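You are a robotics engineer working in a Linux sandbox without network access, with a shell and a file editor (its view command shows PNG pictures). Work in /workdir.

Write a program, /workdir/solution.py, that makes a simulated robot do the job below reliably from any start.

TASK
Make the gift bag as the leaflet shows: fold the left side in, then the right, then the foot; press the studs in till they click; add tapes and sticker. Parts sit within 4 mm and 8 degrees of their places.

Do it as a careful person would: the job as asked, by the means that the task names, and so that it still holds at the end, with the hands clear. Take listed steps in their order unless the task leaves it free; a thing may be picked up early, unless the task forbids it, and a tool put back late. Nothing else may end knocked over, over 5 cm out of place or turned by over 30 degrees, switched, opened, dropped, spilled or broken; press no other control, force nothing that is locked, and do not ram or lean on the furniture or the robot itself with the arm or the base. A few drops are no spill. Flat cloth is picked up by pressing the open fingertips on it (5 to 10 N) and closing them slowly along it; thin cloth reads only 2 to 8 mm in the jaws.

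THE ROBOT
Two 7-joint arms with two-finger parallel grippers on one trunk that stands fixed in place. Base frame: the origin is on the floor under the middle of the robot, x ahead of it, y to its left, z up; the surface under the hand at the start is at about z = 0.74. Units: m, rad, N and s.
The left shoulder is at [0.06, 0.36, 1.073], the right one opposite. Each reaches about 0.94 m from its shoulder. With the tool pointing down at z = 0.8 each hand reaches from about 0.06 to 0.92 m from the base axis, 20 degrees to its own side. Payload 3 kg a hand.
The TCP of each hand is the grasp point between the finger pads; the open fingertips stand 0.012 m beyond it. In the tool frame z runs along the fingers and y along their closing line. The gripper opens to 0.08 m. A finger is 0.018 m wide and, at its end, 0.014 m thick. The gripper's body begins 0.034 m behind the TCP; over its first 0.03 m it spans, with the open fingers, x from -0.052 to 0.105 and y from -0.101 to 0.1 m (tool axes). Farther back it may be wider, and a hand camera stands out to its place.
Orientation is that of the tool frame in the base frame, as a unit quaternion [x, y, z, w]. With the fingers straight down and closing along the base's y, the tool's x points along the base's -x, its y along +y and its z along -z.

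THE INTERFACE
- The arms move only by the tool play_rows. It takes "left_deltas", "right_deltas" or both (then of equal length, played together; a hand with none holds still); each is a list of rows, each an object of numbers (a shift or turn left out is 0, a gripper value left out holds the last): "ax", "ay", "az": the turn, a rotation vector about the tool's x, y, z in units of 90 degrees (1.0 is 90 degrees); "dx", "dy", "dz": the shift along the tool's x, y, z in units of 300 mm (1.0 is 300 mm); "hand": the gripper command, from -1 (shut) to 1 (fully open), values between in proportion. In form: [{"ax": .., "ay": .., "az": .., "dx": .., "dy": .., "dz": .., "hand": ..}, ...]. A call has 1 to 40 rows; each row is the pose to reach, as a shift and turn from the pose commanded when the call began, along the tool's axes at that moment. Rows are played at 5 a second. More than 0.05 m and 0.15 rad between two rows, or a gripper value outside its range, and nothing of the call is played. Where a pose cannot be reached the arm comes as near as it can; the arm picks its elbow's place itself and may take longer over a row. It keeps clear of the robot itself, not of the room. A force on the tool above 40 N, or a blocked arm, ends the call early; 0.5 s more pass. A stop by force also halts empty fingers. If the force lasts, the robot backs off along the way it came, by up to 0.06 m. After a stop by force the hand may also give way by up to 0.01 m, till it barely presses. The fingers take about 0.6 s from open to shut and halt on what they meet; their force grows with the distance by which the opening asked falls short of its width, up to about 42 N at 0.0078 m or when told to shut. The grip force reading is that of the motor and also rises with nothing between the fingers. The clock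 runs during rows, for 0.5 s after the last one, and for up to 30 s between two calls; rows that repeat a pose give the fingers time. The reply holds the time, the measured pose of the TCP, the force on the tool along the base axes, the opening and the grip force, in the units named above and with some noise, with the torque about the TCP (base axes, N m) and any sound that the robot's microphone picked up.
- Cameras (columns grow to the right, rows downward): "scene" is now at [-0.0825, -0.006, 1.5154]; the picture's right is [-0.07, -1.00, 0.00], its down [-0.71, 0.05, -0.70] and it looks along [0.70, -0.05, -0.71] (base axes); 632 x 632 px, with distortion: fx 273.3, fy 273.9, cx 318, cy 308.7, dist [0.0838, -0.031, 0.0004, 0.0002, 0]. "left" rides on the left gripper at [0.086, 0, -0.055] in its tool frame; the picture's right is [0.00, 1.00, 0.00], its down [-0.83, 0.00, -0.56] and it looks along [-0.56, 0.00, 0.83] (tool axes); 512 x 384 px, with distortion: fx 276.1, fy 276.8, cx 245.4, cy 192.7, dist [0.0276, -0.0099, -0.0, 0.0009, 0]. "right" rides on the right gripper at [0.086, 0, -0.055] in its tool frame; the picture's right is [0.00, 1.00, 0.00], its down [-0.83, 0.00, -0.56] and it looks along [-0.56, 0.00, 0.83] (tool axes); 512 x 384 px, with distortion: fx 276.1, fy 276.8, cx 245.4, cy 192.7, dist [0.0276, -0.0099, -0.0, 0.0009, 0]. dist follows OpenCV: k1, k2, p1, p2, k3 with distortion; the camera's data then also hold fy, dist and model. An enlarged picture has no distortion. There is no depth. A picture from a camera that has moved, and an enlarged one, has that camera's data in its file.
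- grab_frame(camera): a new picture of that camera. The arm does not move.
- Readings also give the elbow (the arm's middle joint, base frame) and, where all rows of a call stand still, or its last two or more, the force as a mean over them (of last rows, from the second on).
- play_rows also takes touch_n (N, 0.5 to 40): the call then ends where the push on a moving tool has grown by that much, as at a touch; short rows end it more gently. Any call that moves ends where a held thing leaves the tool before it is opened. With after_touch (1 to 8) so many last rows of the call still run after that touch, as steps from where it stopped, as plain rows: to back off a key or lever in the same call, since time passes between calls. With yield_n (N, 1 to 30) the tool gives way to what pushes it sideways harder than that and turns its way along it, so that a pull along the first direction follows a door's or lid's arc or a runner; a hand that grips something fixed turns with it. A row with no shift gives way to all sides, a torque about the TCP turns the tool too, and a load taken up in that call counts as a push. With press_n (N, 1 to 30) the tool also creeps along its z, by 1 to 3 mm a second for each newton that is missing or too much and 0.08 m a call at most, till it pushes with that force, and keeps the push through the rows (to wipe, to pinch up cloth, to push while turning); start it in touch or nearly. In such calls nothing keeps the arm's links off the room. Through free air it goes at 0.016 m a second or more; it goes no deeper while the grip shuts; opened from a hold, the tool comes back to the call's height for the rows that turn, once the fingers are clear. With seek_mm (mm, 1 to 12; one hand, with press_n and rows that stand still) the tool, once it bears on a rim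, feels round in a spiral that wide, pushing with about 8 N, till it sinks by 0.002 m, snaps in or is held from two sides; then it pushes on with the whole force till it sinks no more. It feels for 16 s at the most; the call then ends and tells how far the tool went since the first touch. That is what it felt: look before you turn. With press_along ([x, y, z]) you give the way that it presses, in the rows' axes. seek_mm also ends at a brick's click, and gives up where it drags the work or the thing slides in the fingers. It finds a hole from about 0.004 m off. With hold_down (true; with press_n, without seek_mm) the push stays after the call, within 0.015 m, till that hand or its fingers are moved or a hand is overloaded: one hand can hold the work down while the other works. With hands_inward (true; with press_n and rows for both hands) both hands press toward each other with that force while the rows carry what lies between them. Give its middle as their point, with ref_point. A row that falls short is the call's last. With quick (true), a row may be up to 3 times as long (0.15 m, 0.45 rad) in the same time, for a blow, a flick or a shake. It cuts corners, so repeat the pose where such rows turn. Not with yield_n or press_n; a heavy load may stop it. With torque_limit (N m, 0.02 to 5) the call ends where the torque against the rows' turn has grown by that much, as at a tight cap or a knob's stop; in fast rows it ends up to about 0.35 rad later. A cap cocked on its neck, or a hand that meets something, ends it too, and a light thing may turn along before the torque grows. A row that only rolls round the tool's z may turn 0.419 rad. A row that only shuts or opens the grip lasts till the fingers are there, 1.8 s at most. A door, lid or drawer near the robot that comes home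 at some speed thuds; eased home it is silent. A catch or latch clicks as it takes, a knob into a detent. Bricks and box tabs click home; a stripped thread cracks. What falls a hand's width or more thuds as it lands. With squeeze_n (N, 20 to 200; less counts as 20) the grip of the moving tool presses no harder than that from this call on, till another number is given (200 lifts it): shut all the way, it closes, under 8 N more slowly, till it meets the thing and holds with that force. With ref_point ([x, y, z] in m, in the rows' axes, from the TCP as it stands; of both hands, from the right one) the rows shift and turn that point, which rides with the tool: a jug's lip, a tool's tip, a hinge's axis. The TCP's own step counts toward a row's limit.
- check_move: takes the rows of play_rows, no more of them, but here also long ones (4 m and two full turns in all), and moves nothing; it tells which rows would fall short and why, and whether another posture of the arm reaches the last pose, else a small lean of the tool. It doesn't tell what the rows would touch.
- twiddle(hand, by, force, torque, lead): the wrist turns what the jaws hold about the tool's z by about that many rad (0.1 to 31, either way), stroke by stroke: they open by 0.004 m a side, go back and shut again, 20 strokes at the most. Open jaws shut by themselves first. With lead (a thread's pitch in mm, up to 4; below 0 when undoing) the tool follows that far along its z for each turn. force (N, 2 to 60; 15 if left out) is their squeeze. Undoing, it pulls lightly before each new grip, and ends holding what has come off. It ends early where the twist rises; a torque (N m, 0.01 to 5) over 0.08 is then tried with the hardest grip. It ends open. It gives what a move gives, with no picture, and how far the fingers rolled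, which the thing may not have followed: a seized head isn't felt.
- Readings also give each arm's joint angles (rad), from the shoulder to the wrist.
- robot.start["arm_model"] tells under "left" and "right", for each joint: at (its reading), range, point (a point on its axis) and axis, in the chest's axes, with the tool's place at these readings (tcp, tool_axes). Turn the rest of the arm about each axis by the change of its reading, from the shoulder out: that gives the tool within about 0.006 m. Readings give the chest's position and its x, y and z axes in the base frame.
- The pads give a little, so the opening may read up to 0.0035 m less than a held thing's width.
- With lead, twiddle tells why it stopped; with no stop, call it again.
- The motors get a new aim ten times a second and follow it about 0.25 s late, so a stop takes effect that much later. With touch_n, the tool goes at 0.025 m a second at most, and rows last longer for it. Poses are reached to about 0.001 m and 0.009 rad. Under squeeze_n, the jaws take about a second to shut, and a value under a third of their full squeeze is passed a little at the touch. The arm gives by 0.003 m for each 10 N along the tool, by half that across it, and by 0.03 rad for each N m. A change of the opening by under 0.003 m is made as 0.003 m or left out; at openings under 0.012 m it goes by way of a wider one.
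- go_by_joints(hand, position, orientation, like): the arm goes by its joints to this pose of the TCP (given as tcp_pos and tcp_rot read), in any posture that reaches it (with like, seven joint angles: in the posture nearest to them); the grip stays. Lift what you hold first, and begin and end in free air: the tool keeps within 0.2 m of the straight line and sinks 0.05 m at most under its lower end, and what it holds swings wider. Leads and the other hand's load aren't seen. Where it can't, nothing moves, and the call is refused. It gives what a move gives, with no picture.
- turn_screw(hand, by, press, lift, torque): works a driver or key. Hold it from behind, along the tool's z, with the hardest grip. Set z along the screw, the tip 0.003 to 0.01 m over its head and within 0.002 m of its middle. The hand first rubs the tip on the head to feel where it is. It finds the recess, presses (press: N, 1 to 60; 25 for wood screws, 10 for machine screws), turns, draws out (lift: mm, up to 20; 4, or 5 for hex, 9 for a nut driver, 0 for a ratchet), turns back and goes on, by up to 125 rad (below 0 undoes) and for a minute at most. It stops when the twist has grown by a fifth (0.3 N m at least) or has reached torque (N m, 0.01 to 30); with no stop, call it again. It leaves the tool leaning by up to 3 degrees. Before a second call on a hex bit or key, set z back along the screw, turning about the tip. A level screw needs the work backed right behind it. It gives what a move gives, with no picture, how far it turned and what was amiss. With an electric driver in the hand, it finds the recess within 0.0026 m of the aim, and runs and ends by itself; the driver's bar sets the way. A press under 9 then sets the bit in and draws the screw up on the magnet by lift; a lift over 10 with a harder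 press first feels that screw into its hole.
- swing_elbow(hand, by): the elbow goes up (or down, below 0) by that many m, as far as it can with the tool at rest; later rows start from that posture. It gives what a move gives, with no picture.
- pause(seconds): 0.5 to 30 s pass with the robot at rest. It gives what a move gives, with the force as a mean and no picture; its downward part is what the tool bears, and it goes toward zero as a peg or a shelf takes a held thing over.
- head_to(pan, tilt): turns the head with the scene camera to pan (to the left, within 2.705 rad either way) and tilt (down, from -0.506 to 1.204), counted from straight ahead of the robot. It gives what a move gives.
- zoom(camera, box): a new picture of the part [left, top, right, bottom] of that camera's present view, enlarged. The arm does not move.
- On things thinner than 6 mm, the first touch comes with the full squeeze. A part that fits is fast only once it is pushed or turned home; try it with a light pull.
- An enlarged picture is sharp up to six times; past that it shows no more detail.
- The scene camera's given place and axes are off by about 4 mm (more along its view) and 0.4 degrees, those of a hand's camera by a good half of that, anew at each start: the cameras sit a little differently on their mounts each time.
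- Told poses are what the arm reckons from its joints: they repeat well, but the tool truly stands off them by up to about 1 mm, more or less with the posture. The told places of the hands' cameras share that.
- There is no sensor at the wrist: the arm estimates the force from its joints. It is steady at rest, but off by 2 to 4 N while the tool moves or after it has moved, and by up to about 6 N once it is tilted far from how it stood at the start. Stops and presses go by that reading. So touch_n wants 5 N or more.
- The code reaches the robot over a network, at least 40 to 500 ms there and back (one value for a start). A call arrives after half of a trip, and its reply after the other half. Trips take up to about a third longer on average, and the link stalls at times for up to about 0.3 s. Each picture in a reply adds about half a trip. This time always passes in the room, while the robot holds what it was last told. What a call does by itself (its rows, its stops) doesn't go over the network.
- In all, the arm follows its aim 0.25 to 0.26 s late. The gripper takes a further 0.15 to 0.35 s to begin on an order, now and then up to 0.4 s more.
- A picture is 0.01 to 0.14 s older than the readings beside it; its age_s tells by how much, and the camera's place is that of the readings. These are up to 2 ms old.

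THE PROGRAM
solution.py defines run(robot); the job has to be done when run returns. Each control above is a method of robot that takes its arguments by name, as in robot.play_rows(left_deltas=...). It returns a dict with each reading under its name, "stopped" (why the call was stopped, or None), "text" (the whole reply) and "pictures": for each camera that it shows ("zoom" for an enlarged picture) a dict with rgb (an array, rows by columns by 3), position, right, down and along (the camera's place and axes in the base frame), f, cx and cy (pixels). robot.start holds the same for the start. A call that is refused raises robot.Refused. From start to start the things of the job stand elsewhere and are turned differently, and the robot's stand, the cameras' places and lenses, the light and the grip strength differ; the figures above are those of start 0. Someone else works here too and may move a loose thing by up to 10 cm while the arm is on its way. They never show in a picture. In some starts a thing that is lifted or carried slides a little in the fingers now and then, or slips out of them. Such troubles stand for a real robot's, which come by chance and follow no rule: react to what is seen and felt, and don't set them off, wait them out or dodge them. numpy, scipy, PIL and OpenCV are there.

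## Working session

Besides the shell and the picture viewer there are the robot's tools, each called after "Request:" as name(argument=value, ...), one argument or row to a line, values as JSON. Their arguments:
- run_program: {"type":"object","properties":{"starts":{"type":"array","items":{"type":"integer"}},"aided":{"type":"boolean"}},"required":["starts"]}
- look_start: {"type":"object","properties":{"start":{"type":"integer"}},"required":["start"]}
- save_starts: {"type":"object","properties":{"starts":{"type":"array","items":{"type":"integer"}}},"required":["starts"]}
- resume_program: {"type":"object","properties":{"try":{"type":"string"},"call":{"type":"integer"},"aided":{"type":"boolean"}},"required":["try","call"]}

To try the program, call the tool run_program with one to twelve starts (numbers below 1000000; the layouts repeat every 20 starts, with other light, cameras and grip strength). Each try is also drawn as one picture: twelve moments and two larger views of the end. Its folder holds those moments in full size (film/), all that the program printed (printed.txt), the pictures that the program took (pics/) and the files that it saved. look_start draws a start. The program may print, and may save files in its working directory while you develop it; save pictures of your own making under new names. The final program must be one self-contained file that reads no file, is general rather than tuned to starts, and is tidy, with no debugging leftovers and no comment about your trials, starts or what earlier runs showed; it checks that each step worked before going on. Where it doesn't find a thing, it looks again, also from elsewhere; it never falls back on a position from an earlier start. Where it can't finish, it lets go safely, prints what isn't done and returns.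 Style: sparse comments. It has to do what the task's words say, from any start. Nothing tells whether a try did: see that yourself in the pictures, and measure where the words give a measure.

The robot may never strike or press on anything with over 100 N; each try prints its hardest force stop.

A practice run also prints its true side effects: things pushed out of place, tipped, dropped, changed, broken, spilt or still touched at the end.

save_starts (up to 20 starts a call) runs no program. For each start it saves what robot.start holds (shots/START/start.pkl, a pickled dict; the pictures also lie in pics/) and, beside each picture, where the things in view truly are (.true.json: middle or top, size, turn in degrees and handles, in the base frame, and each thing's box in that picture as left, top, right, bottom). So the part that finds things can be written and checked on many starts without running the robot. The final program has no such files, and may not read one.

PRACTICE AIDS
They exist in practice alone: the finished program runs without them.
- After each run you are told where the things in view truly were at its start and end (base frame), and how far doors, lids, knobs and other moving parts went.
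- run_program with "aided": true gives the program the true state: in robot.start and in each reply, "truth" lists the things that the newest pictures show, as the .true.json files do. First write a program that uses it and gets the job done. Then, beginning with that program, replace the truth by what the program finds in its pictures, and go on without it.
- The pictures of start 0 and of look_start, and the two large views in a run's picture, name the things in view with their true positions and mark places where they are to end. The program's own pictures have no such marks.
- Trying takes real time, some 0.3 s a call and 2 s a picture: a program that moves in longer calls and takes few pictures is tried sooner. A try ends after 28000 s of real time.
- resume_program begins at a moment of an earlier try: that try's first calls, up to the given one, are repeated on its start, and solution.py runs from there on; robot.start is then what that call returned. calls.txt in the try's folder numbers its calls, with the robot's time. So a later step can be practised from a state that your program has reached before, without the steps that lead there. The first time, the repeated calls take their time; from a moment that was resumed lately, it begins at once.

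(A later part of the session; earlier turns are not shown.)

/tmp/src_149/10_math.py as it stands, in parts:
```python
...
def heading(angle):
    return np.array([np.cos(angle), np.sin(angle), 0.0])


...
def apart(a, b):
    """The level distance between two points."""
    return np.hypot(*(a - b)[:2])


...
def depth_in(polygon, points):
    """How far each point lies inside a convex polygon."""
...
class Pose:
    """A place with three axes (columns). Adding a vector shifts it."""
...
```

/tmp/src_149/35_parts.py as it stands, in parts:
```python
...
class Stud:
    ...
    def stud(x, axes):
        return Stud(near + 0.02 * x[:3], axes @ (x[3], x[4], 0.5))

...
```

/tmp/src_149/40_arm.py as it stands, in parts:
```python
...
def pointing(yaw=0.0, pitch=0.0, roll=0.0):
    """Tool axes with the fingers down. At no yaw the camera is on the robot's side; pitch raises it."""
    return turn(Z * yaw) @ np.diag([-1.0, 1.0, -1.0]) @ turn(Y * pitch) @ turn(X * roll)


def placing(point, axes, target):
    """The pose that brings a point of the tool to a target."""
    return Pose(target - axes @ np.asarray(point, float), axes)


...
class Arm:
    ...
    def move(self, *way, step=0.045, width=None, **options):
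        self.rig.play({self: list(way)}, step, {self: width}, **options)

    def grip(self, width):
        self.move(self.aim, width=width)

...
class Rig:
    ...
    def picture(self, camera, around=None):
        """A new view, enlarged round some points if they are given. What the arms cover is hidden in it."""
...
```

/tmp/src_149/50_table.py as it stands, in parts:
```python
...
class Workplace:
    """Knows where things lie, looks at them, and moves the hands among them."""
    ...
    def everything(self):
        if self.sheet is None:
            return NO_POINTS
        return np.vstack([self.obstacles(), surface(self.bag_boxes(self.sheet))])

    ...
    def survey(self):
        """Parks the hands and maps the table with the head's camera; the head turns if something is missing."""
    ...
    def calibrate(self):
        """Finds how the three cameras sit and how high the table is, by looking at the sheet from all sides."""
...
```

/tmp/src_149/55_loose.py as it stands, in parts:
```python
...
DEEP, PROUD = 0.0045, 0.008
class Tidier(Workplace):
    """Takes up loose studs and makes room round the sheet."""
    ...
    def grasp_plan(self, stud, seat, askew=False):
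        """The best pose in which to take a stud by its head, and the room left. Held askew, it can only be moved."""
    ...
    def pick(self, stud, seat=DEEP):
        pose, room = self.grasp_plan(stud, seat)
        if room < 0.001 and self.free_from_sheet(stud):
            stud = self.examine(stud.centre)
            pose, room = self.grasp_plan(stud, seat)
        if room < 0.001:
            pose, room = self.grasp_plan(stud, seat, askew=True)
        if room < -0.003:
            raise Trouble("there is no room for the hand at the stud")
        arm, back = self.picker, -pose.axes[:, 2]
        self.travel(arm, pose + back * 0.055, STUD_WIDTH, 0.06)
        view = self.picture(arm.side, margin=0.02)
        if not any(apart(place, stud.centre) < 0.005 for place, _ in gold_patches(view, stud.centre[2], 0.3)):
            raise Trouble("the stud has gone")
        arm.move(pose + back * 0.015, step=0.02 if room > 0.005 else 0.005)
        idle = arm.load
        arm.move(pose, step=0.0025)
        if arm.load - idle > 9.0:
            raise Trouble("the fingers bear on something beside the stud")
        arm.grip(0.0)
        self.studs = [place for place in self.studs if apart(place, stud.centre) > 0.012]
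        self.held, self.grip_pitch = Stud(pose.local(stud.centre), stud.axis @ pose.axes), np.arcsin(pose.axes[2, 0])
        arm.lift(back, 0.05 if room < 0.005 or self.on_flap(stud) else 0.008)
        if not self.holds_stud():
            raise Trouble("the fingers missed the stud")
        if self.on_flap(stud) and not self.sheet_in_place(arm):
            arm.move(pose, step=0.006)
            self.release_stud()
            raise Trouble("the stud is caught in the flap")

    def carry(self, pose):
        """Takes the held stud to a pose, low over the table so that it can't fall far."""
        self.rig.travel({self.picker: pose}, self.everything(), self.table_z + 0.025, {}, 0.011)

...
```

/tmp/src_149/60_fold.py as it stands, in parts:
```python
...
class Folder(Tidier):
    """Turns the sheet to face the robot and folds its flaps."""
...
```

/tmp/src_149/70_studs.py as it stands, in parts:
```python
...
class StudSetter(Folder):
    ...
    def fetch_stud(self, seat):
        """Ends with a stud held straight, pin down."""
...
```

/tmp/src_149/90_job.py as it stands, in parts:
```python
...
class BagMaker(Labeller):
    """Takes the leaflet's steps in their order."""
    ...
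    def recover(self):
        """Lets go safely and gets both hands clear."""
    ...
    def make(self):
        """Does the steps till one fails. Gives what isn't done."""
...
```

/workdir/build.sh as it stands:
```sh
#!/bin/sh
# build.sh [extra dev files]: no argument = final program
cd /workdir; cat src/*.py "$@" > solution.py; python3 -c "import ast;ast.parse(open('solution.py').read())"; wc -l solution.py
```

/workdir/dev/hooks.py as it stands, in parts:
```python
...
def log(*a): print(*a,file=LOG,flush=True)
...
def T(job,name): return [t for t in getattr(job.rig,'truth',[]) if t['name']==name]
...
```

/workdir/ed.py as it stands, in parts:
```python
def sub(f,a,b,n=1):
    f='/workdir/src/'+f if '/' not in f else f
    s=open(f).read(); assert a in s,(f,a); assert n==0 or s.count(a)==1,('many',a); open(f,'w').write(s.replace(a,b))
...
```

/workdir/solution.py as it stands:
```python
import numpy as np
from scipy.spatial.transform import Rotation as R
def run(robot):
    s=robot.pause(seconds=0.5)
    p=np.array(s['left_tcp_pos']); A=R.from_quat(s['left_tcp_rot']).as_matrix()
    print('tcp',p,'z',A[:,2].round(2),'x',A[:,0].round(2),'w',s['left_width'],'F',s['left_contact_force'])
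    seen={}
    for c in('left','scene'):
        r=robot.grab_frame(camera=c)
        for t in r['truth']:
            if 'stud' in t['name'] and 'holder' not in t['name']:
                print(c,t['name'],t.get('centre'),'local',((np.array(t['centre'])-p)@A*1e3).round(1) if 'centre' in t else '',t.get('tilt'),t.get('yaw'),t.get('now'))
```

```bash
cd /workdir; ls dev; cat $(ls -t dev/drop*.py | head -1); grep -h "examine" runs/{126,128,132,133,140,148}_*/log.txt | grep -o "true tilt [0-9]*" | sort | uniq -c | sort -k4 -n | tr '\n' ';'; grep -h " set_aside" runs/{121,126,128,132,133,140,148}_*/log.txt | wc -l
```

```text
allt.py
base.py
bench.py
close.py
crease.py
cycles.py
deep.py
drop.py
drop2.py
drop3.py
drop4.py
e1.py
e10.py
e11.py
e12.py
e13.py
e14.py
e15.py
e16.py
e2.py
e3.py
e4.py
e5.py
e6.py
e7.py
e8.py
e9.py
el.py
elbow.py
hang.py
hangs.py
hooks.py
laytest.py
nudge.py
pf.py
pinch.py
pre.py
put2.py
putcyc.py
seat.py
seek.py
stat.py
trace.py
trace2.py
verb.py
where.py
SQ=[200]
def grip(self,width): self.move(self.aim,width=width,**({'squeeze_n':SQ[0]} if width==0 else {}))
Arm.grip=grip
def run(robot):
    j=BagMaker(robot); j.calibrate(); j.survey()
    out=[]; k=int(robot.start['pictures']['scene']['rgb'].sum())%3
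    for n in range(27):
        step,sq=((0.02,20),(0.0001,20),(0.0001,200))[(n+k)%3]; SQ[0]=sq
        try:
            if n%6==0 or not j.studs: j.survey()
            if not j.studs: break
            j.find_stud=lambda: min(j.studs,key=lambda p:abs(p[1]-0.3)+abs(p[0]-0.5))
            j.fetch_stud(DEEP); a=j.picker; held=j.held
            cloud=j.everything(); axes=pointing()
            spot=max((np.array([x,y,j.table_z]) for x,y in product(np.arange(0.42,0.7,0.02),np.arange(0.2,0.45,0.02))),key=lambda s:min(np.hypot(*(cloud-s)[:,:2].T).min(),depth_in(j.table,s)-0.05))
            d=heading(n*2.4); p=Pose(spot+Z*0.025,axes)
            j.carry(p+d*(-3*step))
            rows=[p+d*(step*(i-2)) for i in range(7)]
            try: a.move(*rows,step=0.05,width=[0.0]+[STUD_WIDTH]*6)
            except Trouble as e: out.append('t'); a.grip(STUD_WIDTH)
            j.held=None; a.move(a.aim+Z*0.03); a.move(p+Z*0.14)
            j.rig.picture(a.side); t=[t for t in T(j,'gold press stud') if t['centre'][2]>0.74 and all(apart(np.array(t['centre']),q)>0.012 for q in j.studs)]
            out.append('%d/%d>%s'%(step*5000,sq,'LOST' if not t else '%d'%t[0]['tilt']))
            if t: j.studs.append(np.array(t[0]['centre'])+Z*0.002)
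        except Trouble as e:
            out.append('T'); j.recover(); j.survey()
    print(' '.join(out))
    259 true tilt 0;      2 true tilt 1;      1 true tilt 32;     16 true tilt 33;      1 true tilt 36;     23 true tilt 92;      6 true tilt 180;135
```

```bash
cd /workdir; cat > dev/put3.py <<'E'
CONDS=[(3,0),(6,0),(9,0),(5,0),(14,0),(7,0),(22,0),(4,0),(11,0),(30,0)]
def trial(j,a,held,spot,cond):
    th,mode=cond
    axes=pointing(0.0,rad(th)); tip=held.centre+Z*0.009
    pose=placing(tip,axes,spot)
    j.carry(pose+Z*0.006)
    with suppress(Trouble): a.move(pose+Z*-0.005,step=0.0015,touch_n=7.0)
    j.rig.picture(a.side); t=min(T(j,'gold press stud'),key=lambda t:apart(np.array(t['centre']),spot))
    a.grip(STUD_WIDTH)
    return t['tilt']
def run(robot):
    j=BagMaker(robot); j.calibrate(); j.survey()
    out=[]; k=int(robot.start['pictures']['scene']['rgb'].sum())%len(CONDS)
    for n in range(30):
        cond=CONDS[(n+k)%len(CONDS)]
        try:
            if not j.studs: j.survey()
            if not j.studs: break
            j.find_stud=lambda: min(j.studs,key=lambda p:abs(p[1]-0.3)+abs(p[0]-0.5))
            j.fetch_stud(PROUD); a=j.picker; held=j.held
            cloud=j.everything()
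            spot=max((np.array([x,y,j.table_z]) for x,y in product(np.arange(0.42,0.7,0.02),np.arange(0.2,0.45,0.02))),key=lambda s:min(np.hypot(*(cloud-s)[:,:2].T).min(),depth_in(j.table,s)-0.05))
            spot=spot+heading(n*2.4)*0.01
            before=trial(j,a,held,spot,cond)
            j.held=None; a.move(a.aim+Z*0.03); a.move(Pose(spot+Z*0.14,pointing()))
            j.rig.picture(a.side); t=[t for t in T(j,'gold press stud') if t['centre'][2]>0.74 and apart(np.array(t['centre']),spot)<0.04]
            out.append('%s%d>%s'%(cond[1] or '',before,'LOST' if not t else '%d'%t[0]['tilt']))
            if t: j.studs.append(np.array(t[0]['centre'])+Z*0.002)
        except Trouble as e:
            out.append('T'); j.recover(); j.survey()
    print(' '.join(out))
E
./build.sh dev/hooks.py dev/put3.py
```

```text
1974 solution.py
```

Request:
run_program(
  starts=[4,24,44,5,25,45],
  aided=true,
)

```text
start 4: the program ran to its end; ended at 117 s after 93 calls; force stops 0; side effects: press stud does not stay where it was left; picture: runs/153_start4/film.png
truly, at the start (base frame, m): printed sheet middle [0.562, 0.043, 0.74], turned -88.0 degrees; white tape strip middle [0.464, -0.299, 0.785], turned -120.0 degrees; white tape strip middle [0.516, -0.329, 0.785], turned -120.0 degrees; purple sticker middle [0.573, -0.36, 0.786], turned -120.0 degrees; gold press stud middle [0.484, 0.315, 0.747], turned 121.0 degrees; gold press stud middle [0.643, 0.352, 0.747], turned 152.0 degrees; gold press stud middle [0.661, 0.234, 0.747], turned -44.0 degrees; printed sheet right flap middle [0.569, -0.081, 0.756], turned to 19.7 degrees (shut 180.0, open 0.0); leaflet middle [0.826, -0.002, 0.873], turned -90.0 degrees; printed sheet left flap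 middle [0.559, 0.166, 0.756], turned to 19.7 degrees (shut 180.0, open 0.0); stud holder middle [0.568, 0.29, 0.748], turned -90.0 degrees; tape strip holder middle [0.51, -0.349, 0.762], turned -120.0 degrees; printed sheet foot flap middle [0.435, 0.037, 0.751], turned to 32.0 degrees (shut 180.0, open 0.0)
truly, at the end (base frame, m): printed sheet middle [0.562, 0.043, 0.74], turned -88.0 degrees; white tape strip middle [0.464, -0.299, 0.785], turned -120.0 degrees; white tape strip middle [0.516, -0.329, 0.785], turned -120.0 degrees; purple sticker middle [0.573, -0.36, 0.786], turned -120.0 degrees; tape strip holder middle [0.51, -0.349, 0.762], turned -120.0 degrees; stud holder middle [0.568, 0.29, 0.748], turned -90.0 degrees
truly, parts that move: printed sheet right flap turns from 180 (shut) to 0 (open) degrees: 19.7 at the start, 19.7 to 19.7 on the way, 19.7 at the end; printed sheet left flap turns from 180 (shut) to 0 (open) degrees: 19.7 at the start, 19.7 to 19.7 on the way, 19.7 at the end; printed sheet foot flap turns from 180 (shut) to 0 (open) degrees: 32 at the start, 32 to 32 on the way, 32 at the end
9>LOST 5>LOST 14>LOST

start 24: the program ran to its end; ended at 344 s after 211 calls; force stops 0; side effects: press stud does not stay where it was left; press stud does not stay where it was left; press stud does not stay where it was left; picture: runs/153_start24/film.png
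truly, at the start (base frame, m): printed sheet middle [0.562, 0.043, 0.74], turned -88.0 degrees; white tape strip middle [0.464, -0.299, 0.785], turned -120.0 degrees; white tape strip middle [0.516, -0.329, 0.785], turned -120.0 degrees; purple sticker middle [0.573, -0.36, 0.786], turned -120.0 degrees; gold press stud middle [0.484, 0.315, 0.747], turned 121.0 degrees; gold press stud middle [0.643, 0.352, 0.747], turned 152.0 degrees; gold press stud middle [0.661, 0.234, 0.747], turned -44.0 degrees; stud holder middle [0.568, 0.29, 0.748], turned -90.0 degrees; printed sheet left flap middle [0.559, 0.166, 0.756], turned to 19.7 degrees (shut 180.0, open 0.0); tape strip holder middle [0.51, -0.349, 0.762], turned -120.0 degrees; printed sheet right flap middle [0.569, -0.081, 0.756], turned to 19.7 degrees (shut 180.0, open 0.0); printed sheet foot flap middle [0.435, 0.037, 0.751], turned to 32.0 degrees (shut 180.0, open 0.0); leaflet middle [0.826, -0.002, 0.873], turned -90.0 degrees
truly, at the end (base frame, m): printed sheet middle [0.562, 0.043, 0.74], turned -88.0 degrees; white tape strip middle [0.464, -0.299, 0.785], turned -120.0 degrees; white tape strip middle [0.516, -0.329, 0.785], turned -120.0 degrees; purple sticker middle [0.573, -0.36, 0.786], turned -120.0 degrees; tape strip holder middle [0.51, -0.349, 0.762], turned -120.0 degrees; stud holder middle [0.568, 0.29, 0.748], turned -90.0 degrees
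truly, parts that move: printed sheet left flap turns from 180 (shut) to 0 (open) degrees: 19.7 at the start, 19.7 to 19.7 on the way, 19.7 at the end; printed sheet right flap turns from 180 (shut) to 0 (open) degrees: 19.7 at the start, 19.7 to 19.7 on the way, 19.7 at the end; printed sheet foot flap turns from 180 (shut) to 0 (open) degrees: 32 at the start, 32 to 32 on the way, 32 at the end
T 11>LOST 30>33 3>0 6>LOST 9>LOST

start 44: the program ran to its end; ended at 204 s after 135 calls; force stops 0; side effects: press stud does not stay where it was left; press stud does not stay where it was left; picture: runs/153_start44/film.png
truly, at the start (base frame, m): printed sheet middle [0.562, 0.043, 0.74], turned -88.0 degrees; white tape strip middle [0.464, -0.299, 0.785], turned -120.0 degrees; white tape strip middle [0.516, -0.329, 0.785], turned -120.0 degrees; purple sticker middle [0.573, -0.36, 0.786], turned -120.0 degrees; gold press stud middle [0.484, 0.315, 0.747], turned 121.0 degrees; gold press stud middle [0.643, 0.352, 0.747], turned 152.0 degrees; gold press stud middle [0.661, 0.234, 0.747], turned -44.0 degrees; printed sheet right flap middle [0.569, -0.081, 0.756], turned to 19.7 degrees (shut 180.0, open 0.0); tape strip holder middle [0.51, -0.349, 0.762], turned -120.0 degrees; stud holder middle [0.568, 0.29, 0.748], turned -90.0 degrees; printed sheet left flap middle [0.559, 0.166, 0.756], turned to 19.7 degrees (shut 180.0, open 0.0); printed sheet foot flap middle [0.435, 0.038, 0.751], turned to 32.0 degrees (shut 180.0, open 0.0); leaflet middle [0.826, -0.001, 0.873], turned -90.0 degrees
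truly, at the end (base frame, m): printed sheet middle [0.562, 0.043, 0.74], turned -88.0 degrees; white tape strip middle [0.464, -0.299, 0.785], turned -120.0 degrees; white tape strip middle [0.516, -0.329, 0.785], turned -120.0 degrees; purple sticker middle [0.573, -0.36, 0.786], turned -120.0 degrees; tape strip holder middle [0.51, -0.349, 0.762], turned -120.0 degrees; stud holder middle [0.568, 0.29, 0.748], turned -90.0 degrees
truly, parts that move: printed sheet right flap turns from 180 (shut) to 0 (open) degrees: 19.7 at the start, 19.7 to 19.7 on the way, 19.7 at the end; printed sheet left flap turns from 180 (shut) to 0 (open) degrees: 19.7 at the start, 19.7 to 19.7 on the way, 19.7 at the end; printed sheet foot flap turns from 180 (shut) to 0 (open) degrees: 32 at the start, 32 to 32 on the way, 32 at the end
3>0 6>LOST T 5>0 14>LOST

start 5: the program ran to its end; ended at 183 s after 110 calls; force stops 0; side effects: press stud does not stay where it was left; press stud does not stay where it was left; picture: runs/153_start5/film.png
truly, at the start (base frame, m): printed sheet middle [0.414, 0.028, 0.74], turned -110.0 degrees; white tape strip middle [0.368, -0.285, 0.785], turned -121.0 degrees; white tape strip middle [0.42, -0.316, 0.785], turned -121.0 degrees; purple sticker middle [0.477, -0.348, 0.786], turned -121.0 degrees; leaflet middle [0.681, 0.124, 0.873], turned -92.0 degrees; printed sheet left flap middle [0.458, 0.143, 0.756], turned to 19.7 degrees (shut 180.0, open 0.0); stud holder middle [0.418, 0.29, 0.748], turned -90.0 degrees; tape strip holder middle [0.414, -0.336, 0.762], turned -121.0 degrees; printed sheet right flap middle [0.373, -0.089, 0.756], turned to 19.7 degrees (shut 180.0, open 0.0);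 printed sheet foot flap middle [0.294, 0.072, 0.751], turned to 32.0 degrees (shut 180.0, open 0.0)
truly, at the end (base frame, m): printed sheet middle [0.414, 0.028, 0.74], turned -110.0 degrees; white tape strip middle [0.368, -0.285, 0.785], turned -121.0 degrees; white tape strip middle [0.42, -0.316, 0.785], turned -121.0 degrees; purple sticker middle [0.477, -0.348, 0.786], turned -121.0 degrees; tape strip holder middle [0.414, -0.336, 0.762], turned -121.0 degrees; stud holder middle [0.418, 0.29, 0.748], turned -90.0 degrees
truly, parts that move: printed sheet left flap turns from 180 (shut) to 0 (open) degrees: 19.7 at the start, 19.7 to 19.7 on the way, 19.7 at the end; printed sheet right flap turns from 180 (shut) to 0 (open) degrees: 19.7 at the start, 19.7 to 19.7 on the way, 19.7 at the end; printed sheet foot flap turns from 180 (shut) to 0 (open) degrees: 32 at the start, 32 to 32 on the way, 32 at the end
7>LOST 22>LOST 4>1 10>LOST

start 25: the program ran to its end; ended at 226 s after 126 calls; force stops 0; side effects: press stud does not stay where it was left; press stud does not stay where it was left; picture: runs/153_start25/film.png
truly, at the start (base frame, m): printed sheet middle [0.414, 0.028, 0.74], turned -110.0 degrees; white tape strip middle [0.368, -0.285, 0.785], turned -121.0 degrees; white tape strip middle [0.42, -0.316, 0.785], turned -121.0 degrees; purple sticker middle [0.477, -0.348, 0.786], turned -121.0 degrees; gold press stud middle [0.486, 0.223, 0.747], turned -7.0 degrees; leaflet middle [0.681, 0.124, 0.873], turned -92.0 degrees; printed sheet left flap middle [0.458, 0.143, 0.756], turned to 19.7 degrees (shut 180.0, open 0.0); stud holder middle [0.418, 0.29, 0.748], turned -90.0 degrees; tape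 strip holder middle [0.414, -0.336, 0.762], turned -121.0 degrees; printed sheet right flap middle [0.373, -0.089, 0.756], turned to 19.7 degrees (shut 180.0, open 0.0); printed sheet foot flap middle [0.294, 0.072, 0.751], turned to 32.0 degrees (shut 180.0, open 0.0)
truly, at the end (base frame, m): printed sheet middle [0.414, 0.028, 0.74], turned -110.0 degrees; white tape strip middle [0.368, -0.285, 0.785], turned -121.0 degrees; white tape strip middle [0.42, -0.316, 0.785], turned -121.0 degrees; purple sticker middle [0.477, -0.348, 0.786], turned -121.0 degrees; tape strip holder middle [0.414, -0.336, 0.762], turned -121.0 degrees; stud holder middle [0.418, 0.29, 0.748], turned -90.0 degrees
truly, parts that move: printed sheet left flap turns from 180 (shut) to 0 (open) degrees: 19.7 at the start, 19.7 to 19.7 on the way, 19.7 at the end; printed sheet right flap turns from 180 (shut) to 0 (open) degrees: 19.7 at the start, 19.7 to 19.7 on the way, 19.7 at the end; printed sheet foot flap turns from 180 (shut) to 0 (open) degrees: 32 at the start, 32 to 32 on the way, 32 at the end
4>2 9>LOST 30>33 T 6>LOST

start 45: the program ran to its end; ended at 156 s after 110 calls; force stops 0; side effects: press stud does not stay where it was left; press stud does not stay where it was left; picture: runs/153_start45/film.png
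truly, at the start (base frame, m): printed sheet middle [0.414, 0.028, 0.74], turned -110.0 degrees; white tape strip middle [0.368, -0.285, 0.785], turned -121.0 degrees; white tape strip middle [0.42, -0.316, 0.785], turned -121.0 degrees; purple sticker middle [0.477, -0.348, 0.786], turned -121.0 degrees; gold press stud middle [0.486, 0.223, 0.747], turned -7.0 degrees; gold press stud middle [0.314, 0.187, 0.747], turned -20.0 degrees; gold press stud middle [0.348, 0.225, 0.747], turned 177.0 degrees; leaflet middle [0.681, 0.124, 0.873], turned -92.0 degrees; stud holder middle [0.418, 0.29, 0.748], turned -90.0 degrees; printed sheet left flap middle [0.458, 0.143, 0.756], turned to 19.7 degrees (shut 180.0, open 0.0); printed sheet right flap middle [0.373, -0.089, 0.756], turned to 19.7 degrees (shut 180.0, open 0.0); tape strip holder middle [0.414, -0.336, 0.762], turned -121.0 degrees; printed sheet foot flap middle [0.294, 0.072, 0.751], turned to 32.0 degrees (shut 180.0, open 0.0)
truly, at the end (base frame, m): printed sheet middle [0.414, 0.028, 0.74], turned -110.0 degrees; white tape strip middle [0.368, -0.285, 0.785], turned -121.0 degrees; white tape strip middle [0.42, -0.316, 0.785], turned -121.0 degrees; purple sticker middle [0.477, -0.348, 0.786], turned -121.0 degrees; tape strip holder middle [0.414, -0.336, 0.762], turned -121.0 degrees; stud holder middle [0.418, 0.29, 0.748], turned -90.0 degrees
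truly, parts that move: printed sheet left flap turns from 180 (shut) to 0 (open) degrees: 19.7 at the start, 19.7 to 19.7 on the way, 19.7 at the end; printed sheet right flap turns from 180 (shut) to 0 (open) degrees: 19.7 at the start, 19.7 to 19.7 on the way, 19.7 at the end; printed sheet foot flap turns from 180 (shut) to 0 (open) degrees: 32 at the start, 32 to 32 on the way, 32 at the end
9>LOST 5>1 13>LOST 7>LOST
```

```bash
cd /workdir; for f in runs/{121,126,128,132,133,140,148}_*/log.txt; do awk -v f=$(echo $f | sed 's/.*runs.//; s/.log.txt//') '/ examine/{e=$0; sub(/.*examine at/,"",e)} /grasp_plan/{g=$0; sub(/.*grasp_plan/,"",g); r=$NF} / pick /{w=$NF; p=1} / carry/{if(p&&r<0.005){c=$0; sub(/.*carry/,"",c); n=f; sub(/.*start/,"",n); print n%20, f, g, "w",w, c, substr(e,1,34)}; p=0}' $f; done | sort -n | cut -c1-170
```

```text
2 126_start162  yaw -135 pitch 0 at [ 4.  -0.   4.5] room 0.0019 w 0.0126  [-0.1 -0.7  1. ]  [521.  -62.8 749.9] tilt 0 az 0 e
2 132_start182  yaw -135 pitch 0 at [ 4.  -0.   4.5] room 0.0020 w 0.0127  [-2.5  0.3  1.2]  [521.4 -62.9 750.3] tilt 0 az 0 e
2 133_start142  yaw 60 pitch -8 at [-0.  -0.   5.1] room 0.0023 w 0.0124  [-0.4 -0.3  1. ]  [520.8 -63.8 750.4] tilt 0 az 0 e
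4 121_start144  yaw -75 pitch 0 at [-4.   0.   4.5] room 0.0049 w 0.0125  [-0.4  0.   0.7]  [661.3 233.6 749.3] tilt 0 az 0 e
4 128_start184  yaw 75 pitch 0 at [0.  0.  4.5] room 0.0020 w 0.0126  [-0.8  0.2  0.2]  [660.6 234.  749. ] tilt 0 az 0 e
4 140_start184  yaw -75 pitch 0 at [-4.   0.   4.5] room 0.0047 w 0.0126  [ 0.1 -0.2 -0.7]  [660.7 234.  749.1] tilt 0 az 0 e
5 121_start145  yaw -183 pitch -15 at [-2.5 -0.   8.7] room 0.0034 w 0.0121  [-2.   0.5 -2.2]  [520.2 379.8 747.3] tilt 92 az -3
10 121_start150  yaw -7 pitch 0 at [-4.   0.   4.5] room 0.0016 w 0.0126  [ 0.2 -0.3 -0.2]  [249.   82.1 749.1] tilt 0 az 0 e
10 126_start170  yaw -7 pitch 0 at [-4.   0.   4.5] room 0.0019 w 0.0126  [-0.5 -0.4 -0.2]  [249.1  82.2 749.3] tilt 0 az 0 e
10 128_start190  yaw -7 pitch 0 at [-4.   0.   4.5] room 0.0020 w 0.0128  [ 0.3 -0.5  0.1]  [249.5  82.1 749.3] tilt 0 az 0 e
10 133_start130  yaw -7 pitch 0 at [-4.   0.   4.5] room 0.0024 w 0.0126  [-0.2 -0.3  0.5]  [248.7  81.8 749.2] tilt 0 az 0 e
10 140_start170  yaw -7 pitch 0 at [-4.   0.   4.5] room 0.0021 w 0.0126  [0.5 0.4 0.4]  [248.8  82.2 749.4] tilt 0 az 0 e
10 140_start190  yaw -7 pitch 0 at [-4.   0.   4.5] room 0.0016 w 0.0128  [ 0.5 -0.1  0.4]  [249.7  82.1 749.3] tilt 0 az 0 e
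11 140_start171  yaw -157 pitch -15 at [-4.   0.   9.1] room 0.0011 w 0.0125  [ 0.7 -0.2 -2.5]  [424.5  11.1 747. ] tilt 92 az -1
19 128_start199  yaw -225 pitch -15 at [-4.  -0.  11.2] room 0.0019 w 0.0124  [ 0.2  0.5 -3.1]  [ 521.3 -114.2  746. ] tilt 180 a
19 132_start179  yaw -225 pitch -15 at [-4.  -0.  11.2] room 0.0025 w 0.0125  [-1.   0.6 -3. ]  [ 520.6 -114.4  746.2] tilt 180 a
19 140_start199  yaw -225 pitch -15 at [-4.  -0.  11.2] room 0.0018 w 0.0124  [-1.1  0.2 -3.7]  [ 521.3 -114.1  746. ] tilt 180 a
```

```bash
cd /workdir; cat > /tmp/e.py <<'E'
from ed import *
sub('src/55_loose.py','''            pose, room = self.grasp_plan(stud, seat)
        if room < 0.001:
''','''            pose, room = self.grasp_plan(stud, seat)
        if room < 0.004 and stud.tilt < rad(7):
            pose, room = self.grasp_plan(stud, PROUD)
        if room < 0.001:
''')
E
./py.sh /tmp/e.py; sed -n 1,122p src/60_fold.py | grep -n -A32 "def finish_flap"; cat > dev/reltilt.py <<'E'
_sa=Tidier.set_aside; _rs2=Tidier.release_stud
def sa(s):
    def rs(s,*a):
        s.rig.picture(s.picker.side); q=T(s,'gold press stud'); p=s.picker.pose.at
        o=min(q,key=lambda q:apart(np.array(q['centre']),p))['tilt'] if q else None
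        log('REL',o); s.rel=getattr(s,'rel',[])+[o]; _rs2(s,*a)
    Tidier.release_stud=rs
    try: return _sa(s)
    finally: Tidier.release_stud=_rs2
Tidier.set_aside=sa
E
cat > /tmp/short.py <<'E'
class Enough(BaseException): pass
def stop(*a): raise Enough
Workplace.drag=stop; Folder.fold=stop
def run(robot):
    j=BagMaker(robot)
    try: j.make()
    except Enough: print('tilts at release',getattr(j,'rel',None))
E
./build.sh dev/hooks.py dev/reltilt.py /tmp/short.py
```

```text
114:    def finish_flap(self, flap):
115-        for _ in range(3):
116-            if self.is_folded(flap):
117-                return
118-            if flap == LEFT_FLAP and self.sheet.angles[flap] < 1.0:
119-                self.square_up()
120-            self.fold(flap)
121-        if not self.is_folded(flap):
122-            raise Trouble("the flap springs back")
1962 solution.py
```

Request:
run_program(
  starts=[222,182,162,142,202],
  aided=true,
)

```text
start 222: the program ran to its end; ended at 153 s after 80 calls; force stops 0; side effects: none; picture: runs/154_start222/film.png
truly, at the start (base frame, m): printed sheet middle [0.427, -0.11, 0.74], turned -109.0 degrees; white tape strip middle [0.34, -0.448, 0.785], turned -74.0 degrees; white tape strip middle [0.398, -0.432, 0.785], turned -74.0 degrees; purple sticker middle [0.46, -0.412, 0.786], turned -74.0 degrees; gold press stud middle [0.49, 0.142, 0.747], turned -99.0 degrees; gold press stud middle [0.521, -0.063, 0.748], turned -70.0 degrees; tape strip holder middle [0.408, -0.449, 0.762], turned -74.0 degrees; printed sheet left flap middle [0.468, 0.007, 0.756], turned to 19.5 degrees (shut 180.0, open 0.0); leaflet middle [0.685, -0.097, 0.873], turned -92.0 degrees; stud holder middle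 [0.418, 0.19, 0.748], turned -90.0 degrees; printed sheet right flap middle [0.388, -0.227, 0.756], turned to 19.5 degrees (shut 180.0, open 0.0); printed sheet foot flap middle [0.306, -0.068, 0.751], turned to 32.0 degrees (shut 180.0, open 0.0)
truly, at the end (base frame, m): printed sheet middle [0.452, -0.136, 0.74], turned -91.0 degrees; white tape strip middle [0.34, -0.448, 0.785], turned -74.0 degrees; white tape strip middle [0.398, -0.432, 0.785], turned -74.0 degrees; purple sticker middle [0.46, -0.412, 0.786], turned -74.0 degrees; gold press stud middle [0.49, 0.142, 0.747], turned -99.0 degrees; gold press stud middle [0.441, 0.26, 0.747], turned 32.0 degrees; gold press stud middle [0.519, 0.261, 0.747], turned -100.0 degrees; tape strip holder middle [0.408, -0.449, 0.762], turned -74.0 degrees; printed sheet right flap middle [0.451, -0.261, 0.755], turned to 17.7 degrees (shut 180.0, open 0.0); box lid middle [0.58, 0.82, 0.897], turned -90.0 degrees
truly, parts that move: printed sheet left flap turns from 180 (shut) to 0 (open) degrees: 19.5 at the start, 15.1 to 19.5 on the way, 16.6 at the end; printed sheet right flap turns from 180 (shut) to 0 (open) degrees: 19.5 at the start, 17.7 to 19.5 on the way, 17.7 at the end; printed sheet foot flap turns from 180 (shut) to 0 (open) degrees: 32 at the start, 32 to 32 on the way, 32 at the end
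tilts at release [1, 1]

start 182: the program ran to its end; ended at 137 s after 77 calls; force stops 0; side effects: none; picture: runs/154_start182/film.png
truly, at the start (base frame, m): printed sheet middle [0.427, -0.11, 0.74], turned -109.0 degrees; white tape strip middle [0.34, -0.448, 0.785], turned -74.0 degrees; white tape strip middle [0.398, -0.432, 0.785], turned -74.0 degrees; purple sticker middle [0.46, -0.412, 0.786], turned -74.0 degrees; gold press stud middle [0.49, 0.142, 0.747], turned -99.0 degrees; gold press stud middle [0.439, -0.093, 0.748], turned 32.0 degrees; gold press stud middle [0.521, -0.063, 0.748], turned -70.0 degrees; printed sheet left flap middle [0.468, 0.007, 0.756], turned to 19.5 degrees (shut 180.0, open 0.0); leaflet middle [0.685, -0.097, 0.873], turned -92.0 degrees; stud holder middle [0.418, 0.19, 0.748], turned -90.0 degrees; tape strip holder middle [0.408, -0.449, 0.762], turned -74.0 degrees; printed sheet right flap middle [0.388, -0.227, 0.756], turned to 19.5 degrees (shut 180.0, open 0.0); printed sheet foot flap middle [0.306, -0.068, 0.751], turned to 32.0 degrees (shut 180.0, open 0.0)
truly, at the end (base frame, m): printed sheet middle [0.451, -0.135, 0.74], turned -91.0 degrees; white tape strip middle [0.34, -0.448, 0.785], turned -74.0 degrees; white tape strip middle [0.398, -0.432, 0.785], turned -74.0 degrees; purple sticker middle [0.46, -0.412, 0.786], turned -74.0 degrees; gold press stud middle [0.49, 0.142, 0.747], turned -99.0 degrees; gold press stud middle [0.519, 0.26, 0.747], turned 32.0 degrees; gold press stud middle [0.579, 0.26, 0.747], turned -115.0 degrees; tape strip holder middle [0.408, -0.449, 0.762], turned -74.0 degrees; printed sheet right flap middle [0.449, -0.259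, 0.755], turned to 18.7 degrees (shut 180.0, open 0.0); box lid middle [0.58, 0.82, 0.897], turned -90.0 degrees
truly, parts that move: printed sheet left flap turns from 180 (shut) to 0 (open) degrees: 19.5 at the start, 19.5 to 19.5 on the way, 19.5 at the end; printed sheet right flap turns from 180 (shut) to 0 (open) degrees: 19.5 at the start, 18.7 to 19.5 on the way, 18.7 at the end; printed sheet foot flap turns from 180 (shut) to 0 (open) degrees: 32 at the start, 32 to 32 on the way, 32 at the end
tilts at release [0, 0]

start 162: the program ran to its end; ended at 132 s after 76 calls; force stops 0; side effects: none; picture: runs/154_start162/film.png
truly, at the start (base frame, m): printed sheet middle [0.427, -0.11, 0.74], turned -109.0 degrees; white tape strip middle [0.34, -0.448, 0.785], turned -74.0 degrees; white tape strip middle [0.398, -0.432, 0.785], turned -74.0 degrees; purple sticker middle [0.46, -0.412, 0.786], turned -74.0 degrees; gold press stud middle [0.521, -0.063, 0.748], turned -70.0 degrees; tape strip holder middle [0.408, -0.449, 0.762], turned -74.0 degrees; leaflet middle [0.685, -0.097, 0.873], turned -92.0 degrees; printed sheet right flap middle [0.388, -0.227, 0.756], turned to 19.5 degrees (shut 180.0, open 0.0); printed sheet left flap middle [0.468, 0.007, 0.756], turned to 19.5 degrees (shut 180.0, open 0.0); stud holder middle [0.418, 0.19, 0.748], turned -90.0 degrees; printed sheet foot flap middle [0.306, -0.068, 0.751], turned to 32.0 degrees (shut 180.0, open 0.0)
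truly, at the end (base frame, m): printed sheet middle [0.452, -0.131, 0.74], turned -91.0 degrees; white tape strip middle [0.34, -0.448, 0.785], turned -74.0 degrees; white tape strip middle [0.398, -0.432, 0.785], turned -74.0 degrees; purple sticker middle [0.46, -0.412, 0.786], turned -74.0 degrees; gold press stud middle [0.49, 0.142, 0.747], turned -99.0 degrees; gold press stud middle [0.441, 0.261, 0.747], turned 32.0 degrees; gold press stud middle [0.521, 0.258, 0.747], turned -115.0 degrees; tape strip holder middle [0.408, -0.449, 0.762], turned -74.0 degrees; printed sheet right flap middle [0.451, -0.255, 0.755], turned to 18.6 degrees (shut 180.0, open 0.0); box lid middle [0.58, 0.82, 0.897], turned -90.0 degrees
truly, parts that move: printed sheet right flap turns from 180 (shut) to 0 (open) degrees: 19.5 at the start, 18.6 to 19.5 on the way, 18.6 at the end; printed sheet left flap turns from 180 (shut) to 0 (open) degrees: 19.5 at the start, 19.5 to 19.5 on the way, 19.5 at the end; printed sheet foot flap turns from 180 (shut) to 0 (open) degrees: 32 at the start, 32 to 32 on the way, 32 at the end
tilts at release [0, 1]

start 142: the program ran to its end; ended at 135 s after 83 calls; force stops 0; side effects: none; picture: runs/154_start142/film.png
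truly, at the start (base frame, m): printed sheet middle [0.427, -0.11, 0.74], turned -109.0 degrees; white tape strip middle [0.34, -0.448, 0.785], turned -74.0 degrees; white tape strip middle [0.398, -0.432, 0.785], turned -74.0 degrees; purple sticker middle [0.46, -0.412, 0.786], turned -74.0 degrees; gold press stud middle [0.439, -0.093, 0.748], turned 32.0 degrees; gold press stud middle [0.521, -0.063, 0.748], turned -70.0 degrees; tape strip holder middle [0.408, -0.45, 0.762], turned -74.0 degrees; leaflet middle [0.685, -0.098, 0.873], turned -92.0 degrees; printed sheet left flap middle [0.468, 0.007, 0.756], turned to 19.5 degrees (shut 180.0, open 0.0); stud holder middle [0.418, 0.19, 0.748], turned -90.0 degrees; printed sheet right flap middle [0.388, -0.227, 0.756], turned to 19.5 degrees (shut 180.0, open 0.0)
truly, at the end (base frame, m): printed sheet middle [0.451, -0.134, 0.74], turned -91.0 degrees; white tape strip middle [0.34, -0.448, 0.785], turned -74.0 degrees; white tape strip middle [0.398, -0.432, 0.785], turned -74.0 degrees; purple sticker middle [0.46, -0.412, 0.786], turned -74.0 degrees; gold press stud middle [0.49, 0.142, 0.747], turned -99.0 degrees; gold press stud middle [0.44, 0.26, 0.747], turned 32.0 degrees; gold press stud middle [0.519, 0.26, 0.747], turned -100.0 degrees; tape strip holder middle [0.408, -0.45, 0.762], turned -74.0 degrees; printed sheet right flap middle [0.451, -0.258, 0.755], turned to 18.5 degrees (shut 180.0, open 0.0); box lid middle [0.58, 0.82, 0.897], turned -90.0 degrees
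truly, parts that move: printed sheet left flap turns from 180 (shut) to 0 (open) degrees: 19.5 at the start, 14.7 to 19.5 on the way, 16.7 at the end; printed sheet right flap turns from 180 (shut) to 0 (open) degrees: 19.5 at the start, 18.5 to 19.5 on the way, 18.5 at the end; printed sheet foot flap turns from 180 (shut) to 0 (open) degrees: 32 at the start, 32 to 32 on the way, 32 at the end
tilts at release [0, 1]

start 202: the program ran to its end; ended at 160 s after 77 calls; force stops 0; side effects: none; picture: runs/154_start202/film.png
truly, at the start (base frame, m): printed sheet middle [0.427, -0.11, 0.74], turned -109.0 degrees; white tape strip middle [0.34, -0.448, 0.785], turned -74.0 degrees; white tape strip middle [0.398, -0.432, 0.785], turned -74.0 degrees; purple sticker middle [0.46, -0.412, 0.786], turned -74.0 degrees; gold press stud middle [0.49, 0.142, 0.747], turned -99.0 degrees; gold press stud middle [0.439, -0.093, 0.748], turned 32.0 degrees; gold press stud middle [0.521, -0.063, 0.748], turned -70.0 degrees; tape strip holder middle [0.408, -0.449, 0.762], turned -74.0 degrees; printed sheet left flap middle [0.468, 0.007, 0.756], turned to 19.5 degrees (shut 180.0, open 0.0); printed sheet right flap middle [0.388, -0.227, 0.756], turned to 19.5 degrees (shut 180.0, open 0.0); stud holder middle [0.418, 0.19, 0.748], turned -90.0 degrees; leaflet middle [0.685, -0.097, 0.873], turned -92.0 degrees; printed sheet foot flap middle [0.306, -0.068, 0.751], turned to 32.0 degrees (shut 180.0, open 0.0)
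truly, at the end (base frame, m): printed sheet middle [0.451, -0.136, 0.74], turned -91.0 degrees; white tape strip middle [0.34, -0.448, 0.785], turned -74.0 degrees; white tape strip middle [0.398, -0.432, 0.785], turned -74.0 degrees; purple sticker middle [0.46, -0.412, 0.786], turned -74.0 degrees; gold press stud middle [0.49, 0.142, 0.747], turned -99.0 degrees; gold press stud middle [0.44, 0.26, 0.747], turned 32.0 degrees; gold press stud middle [0.519, 0.261, 0.747], turned -100.0 degrees; tape strip holder middle [0.408, -0.449, 0.762], turned -74.0 degrees; printed sheet right flap middle [0.449, -0.26, 0.755], turned to 18.8 degrees (shut 180.0, open 0.0); box lid middle [0.58, 0.82, 0.897], turned -90.0 degrees
truly, parts that move: printed sheet left flap turns from 180 (shut) to 0 (open) degrees: 19.5 at the start, 15 to 19.5 on the way, 16.7 at the end; printed sheet right flap turns from 180 (shut) to 0 (open) degrees: 19.5 at the start, 18.8 to 19.5 on the way, 18.8 at the end; printed sheet foot flap turns from 180 (shut) to 0 (open) degrees: 32 at the start, 32 to 32 on the way, 32 at the end
tilts at release [0, 1]
```

```bash
cd /workdir && ./build.sh && python3 /tmp/unused.py; wc -l solution.py; cp solution.py /tmp/final_155.py; rm -rf /tmp/src_155; cp -r src /tmp/src_155; grep -n "open(\|truth\|pickle\|imwrite" solution.py
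```

```text
1870 solution.py
once: ['__add__', 'numpy', 'run']
undefined in move {'width', 'step'}
1870 solution.py
```

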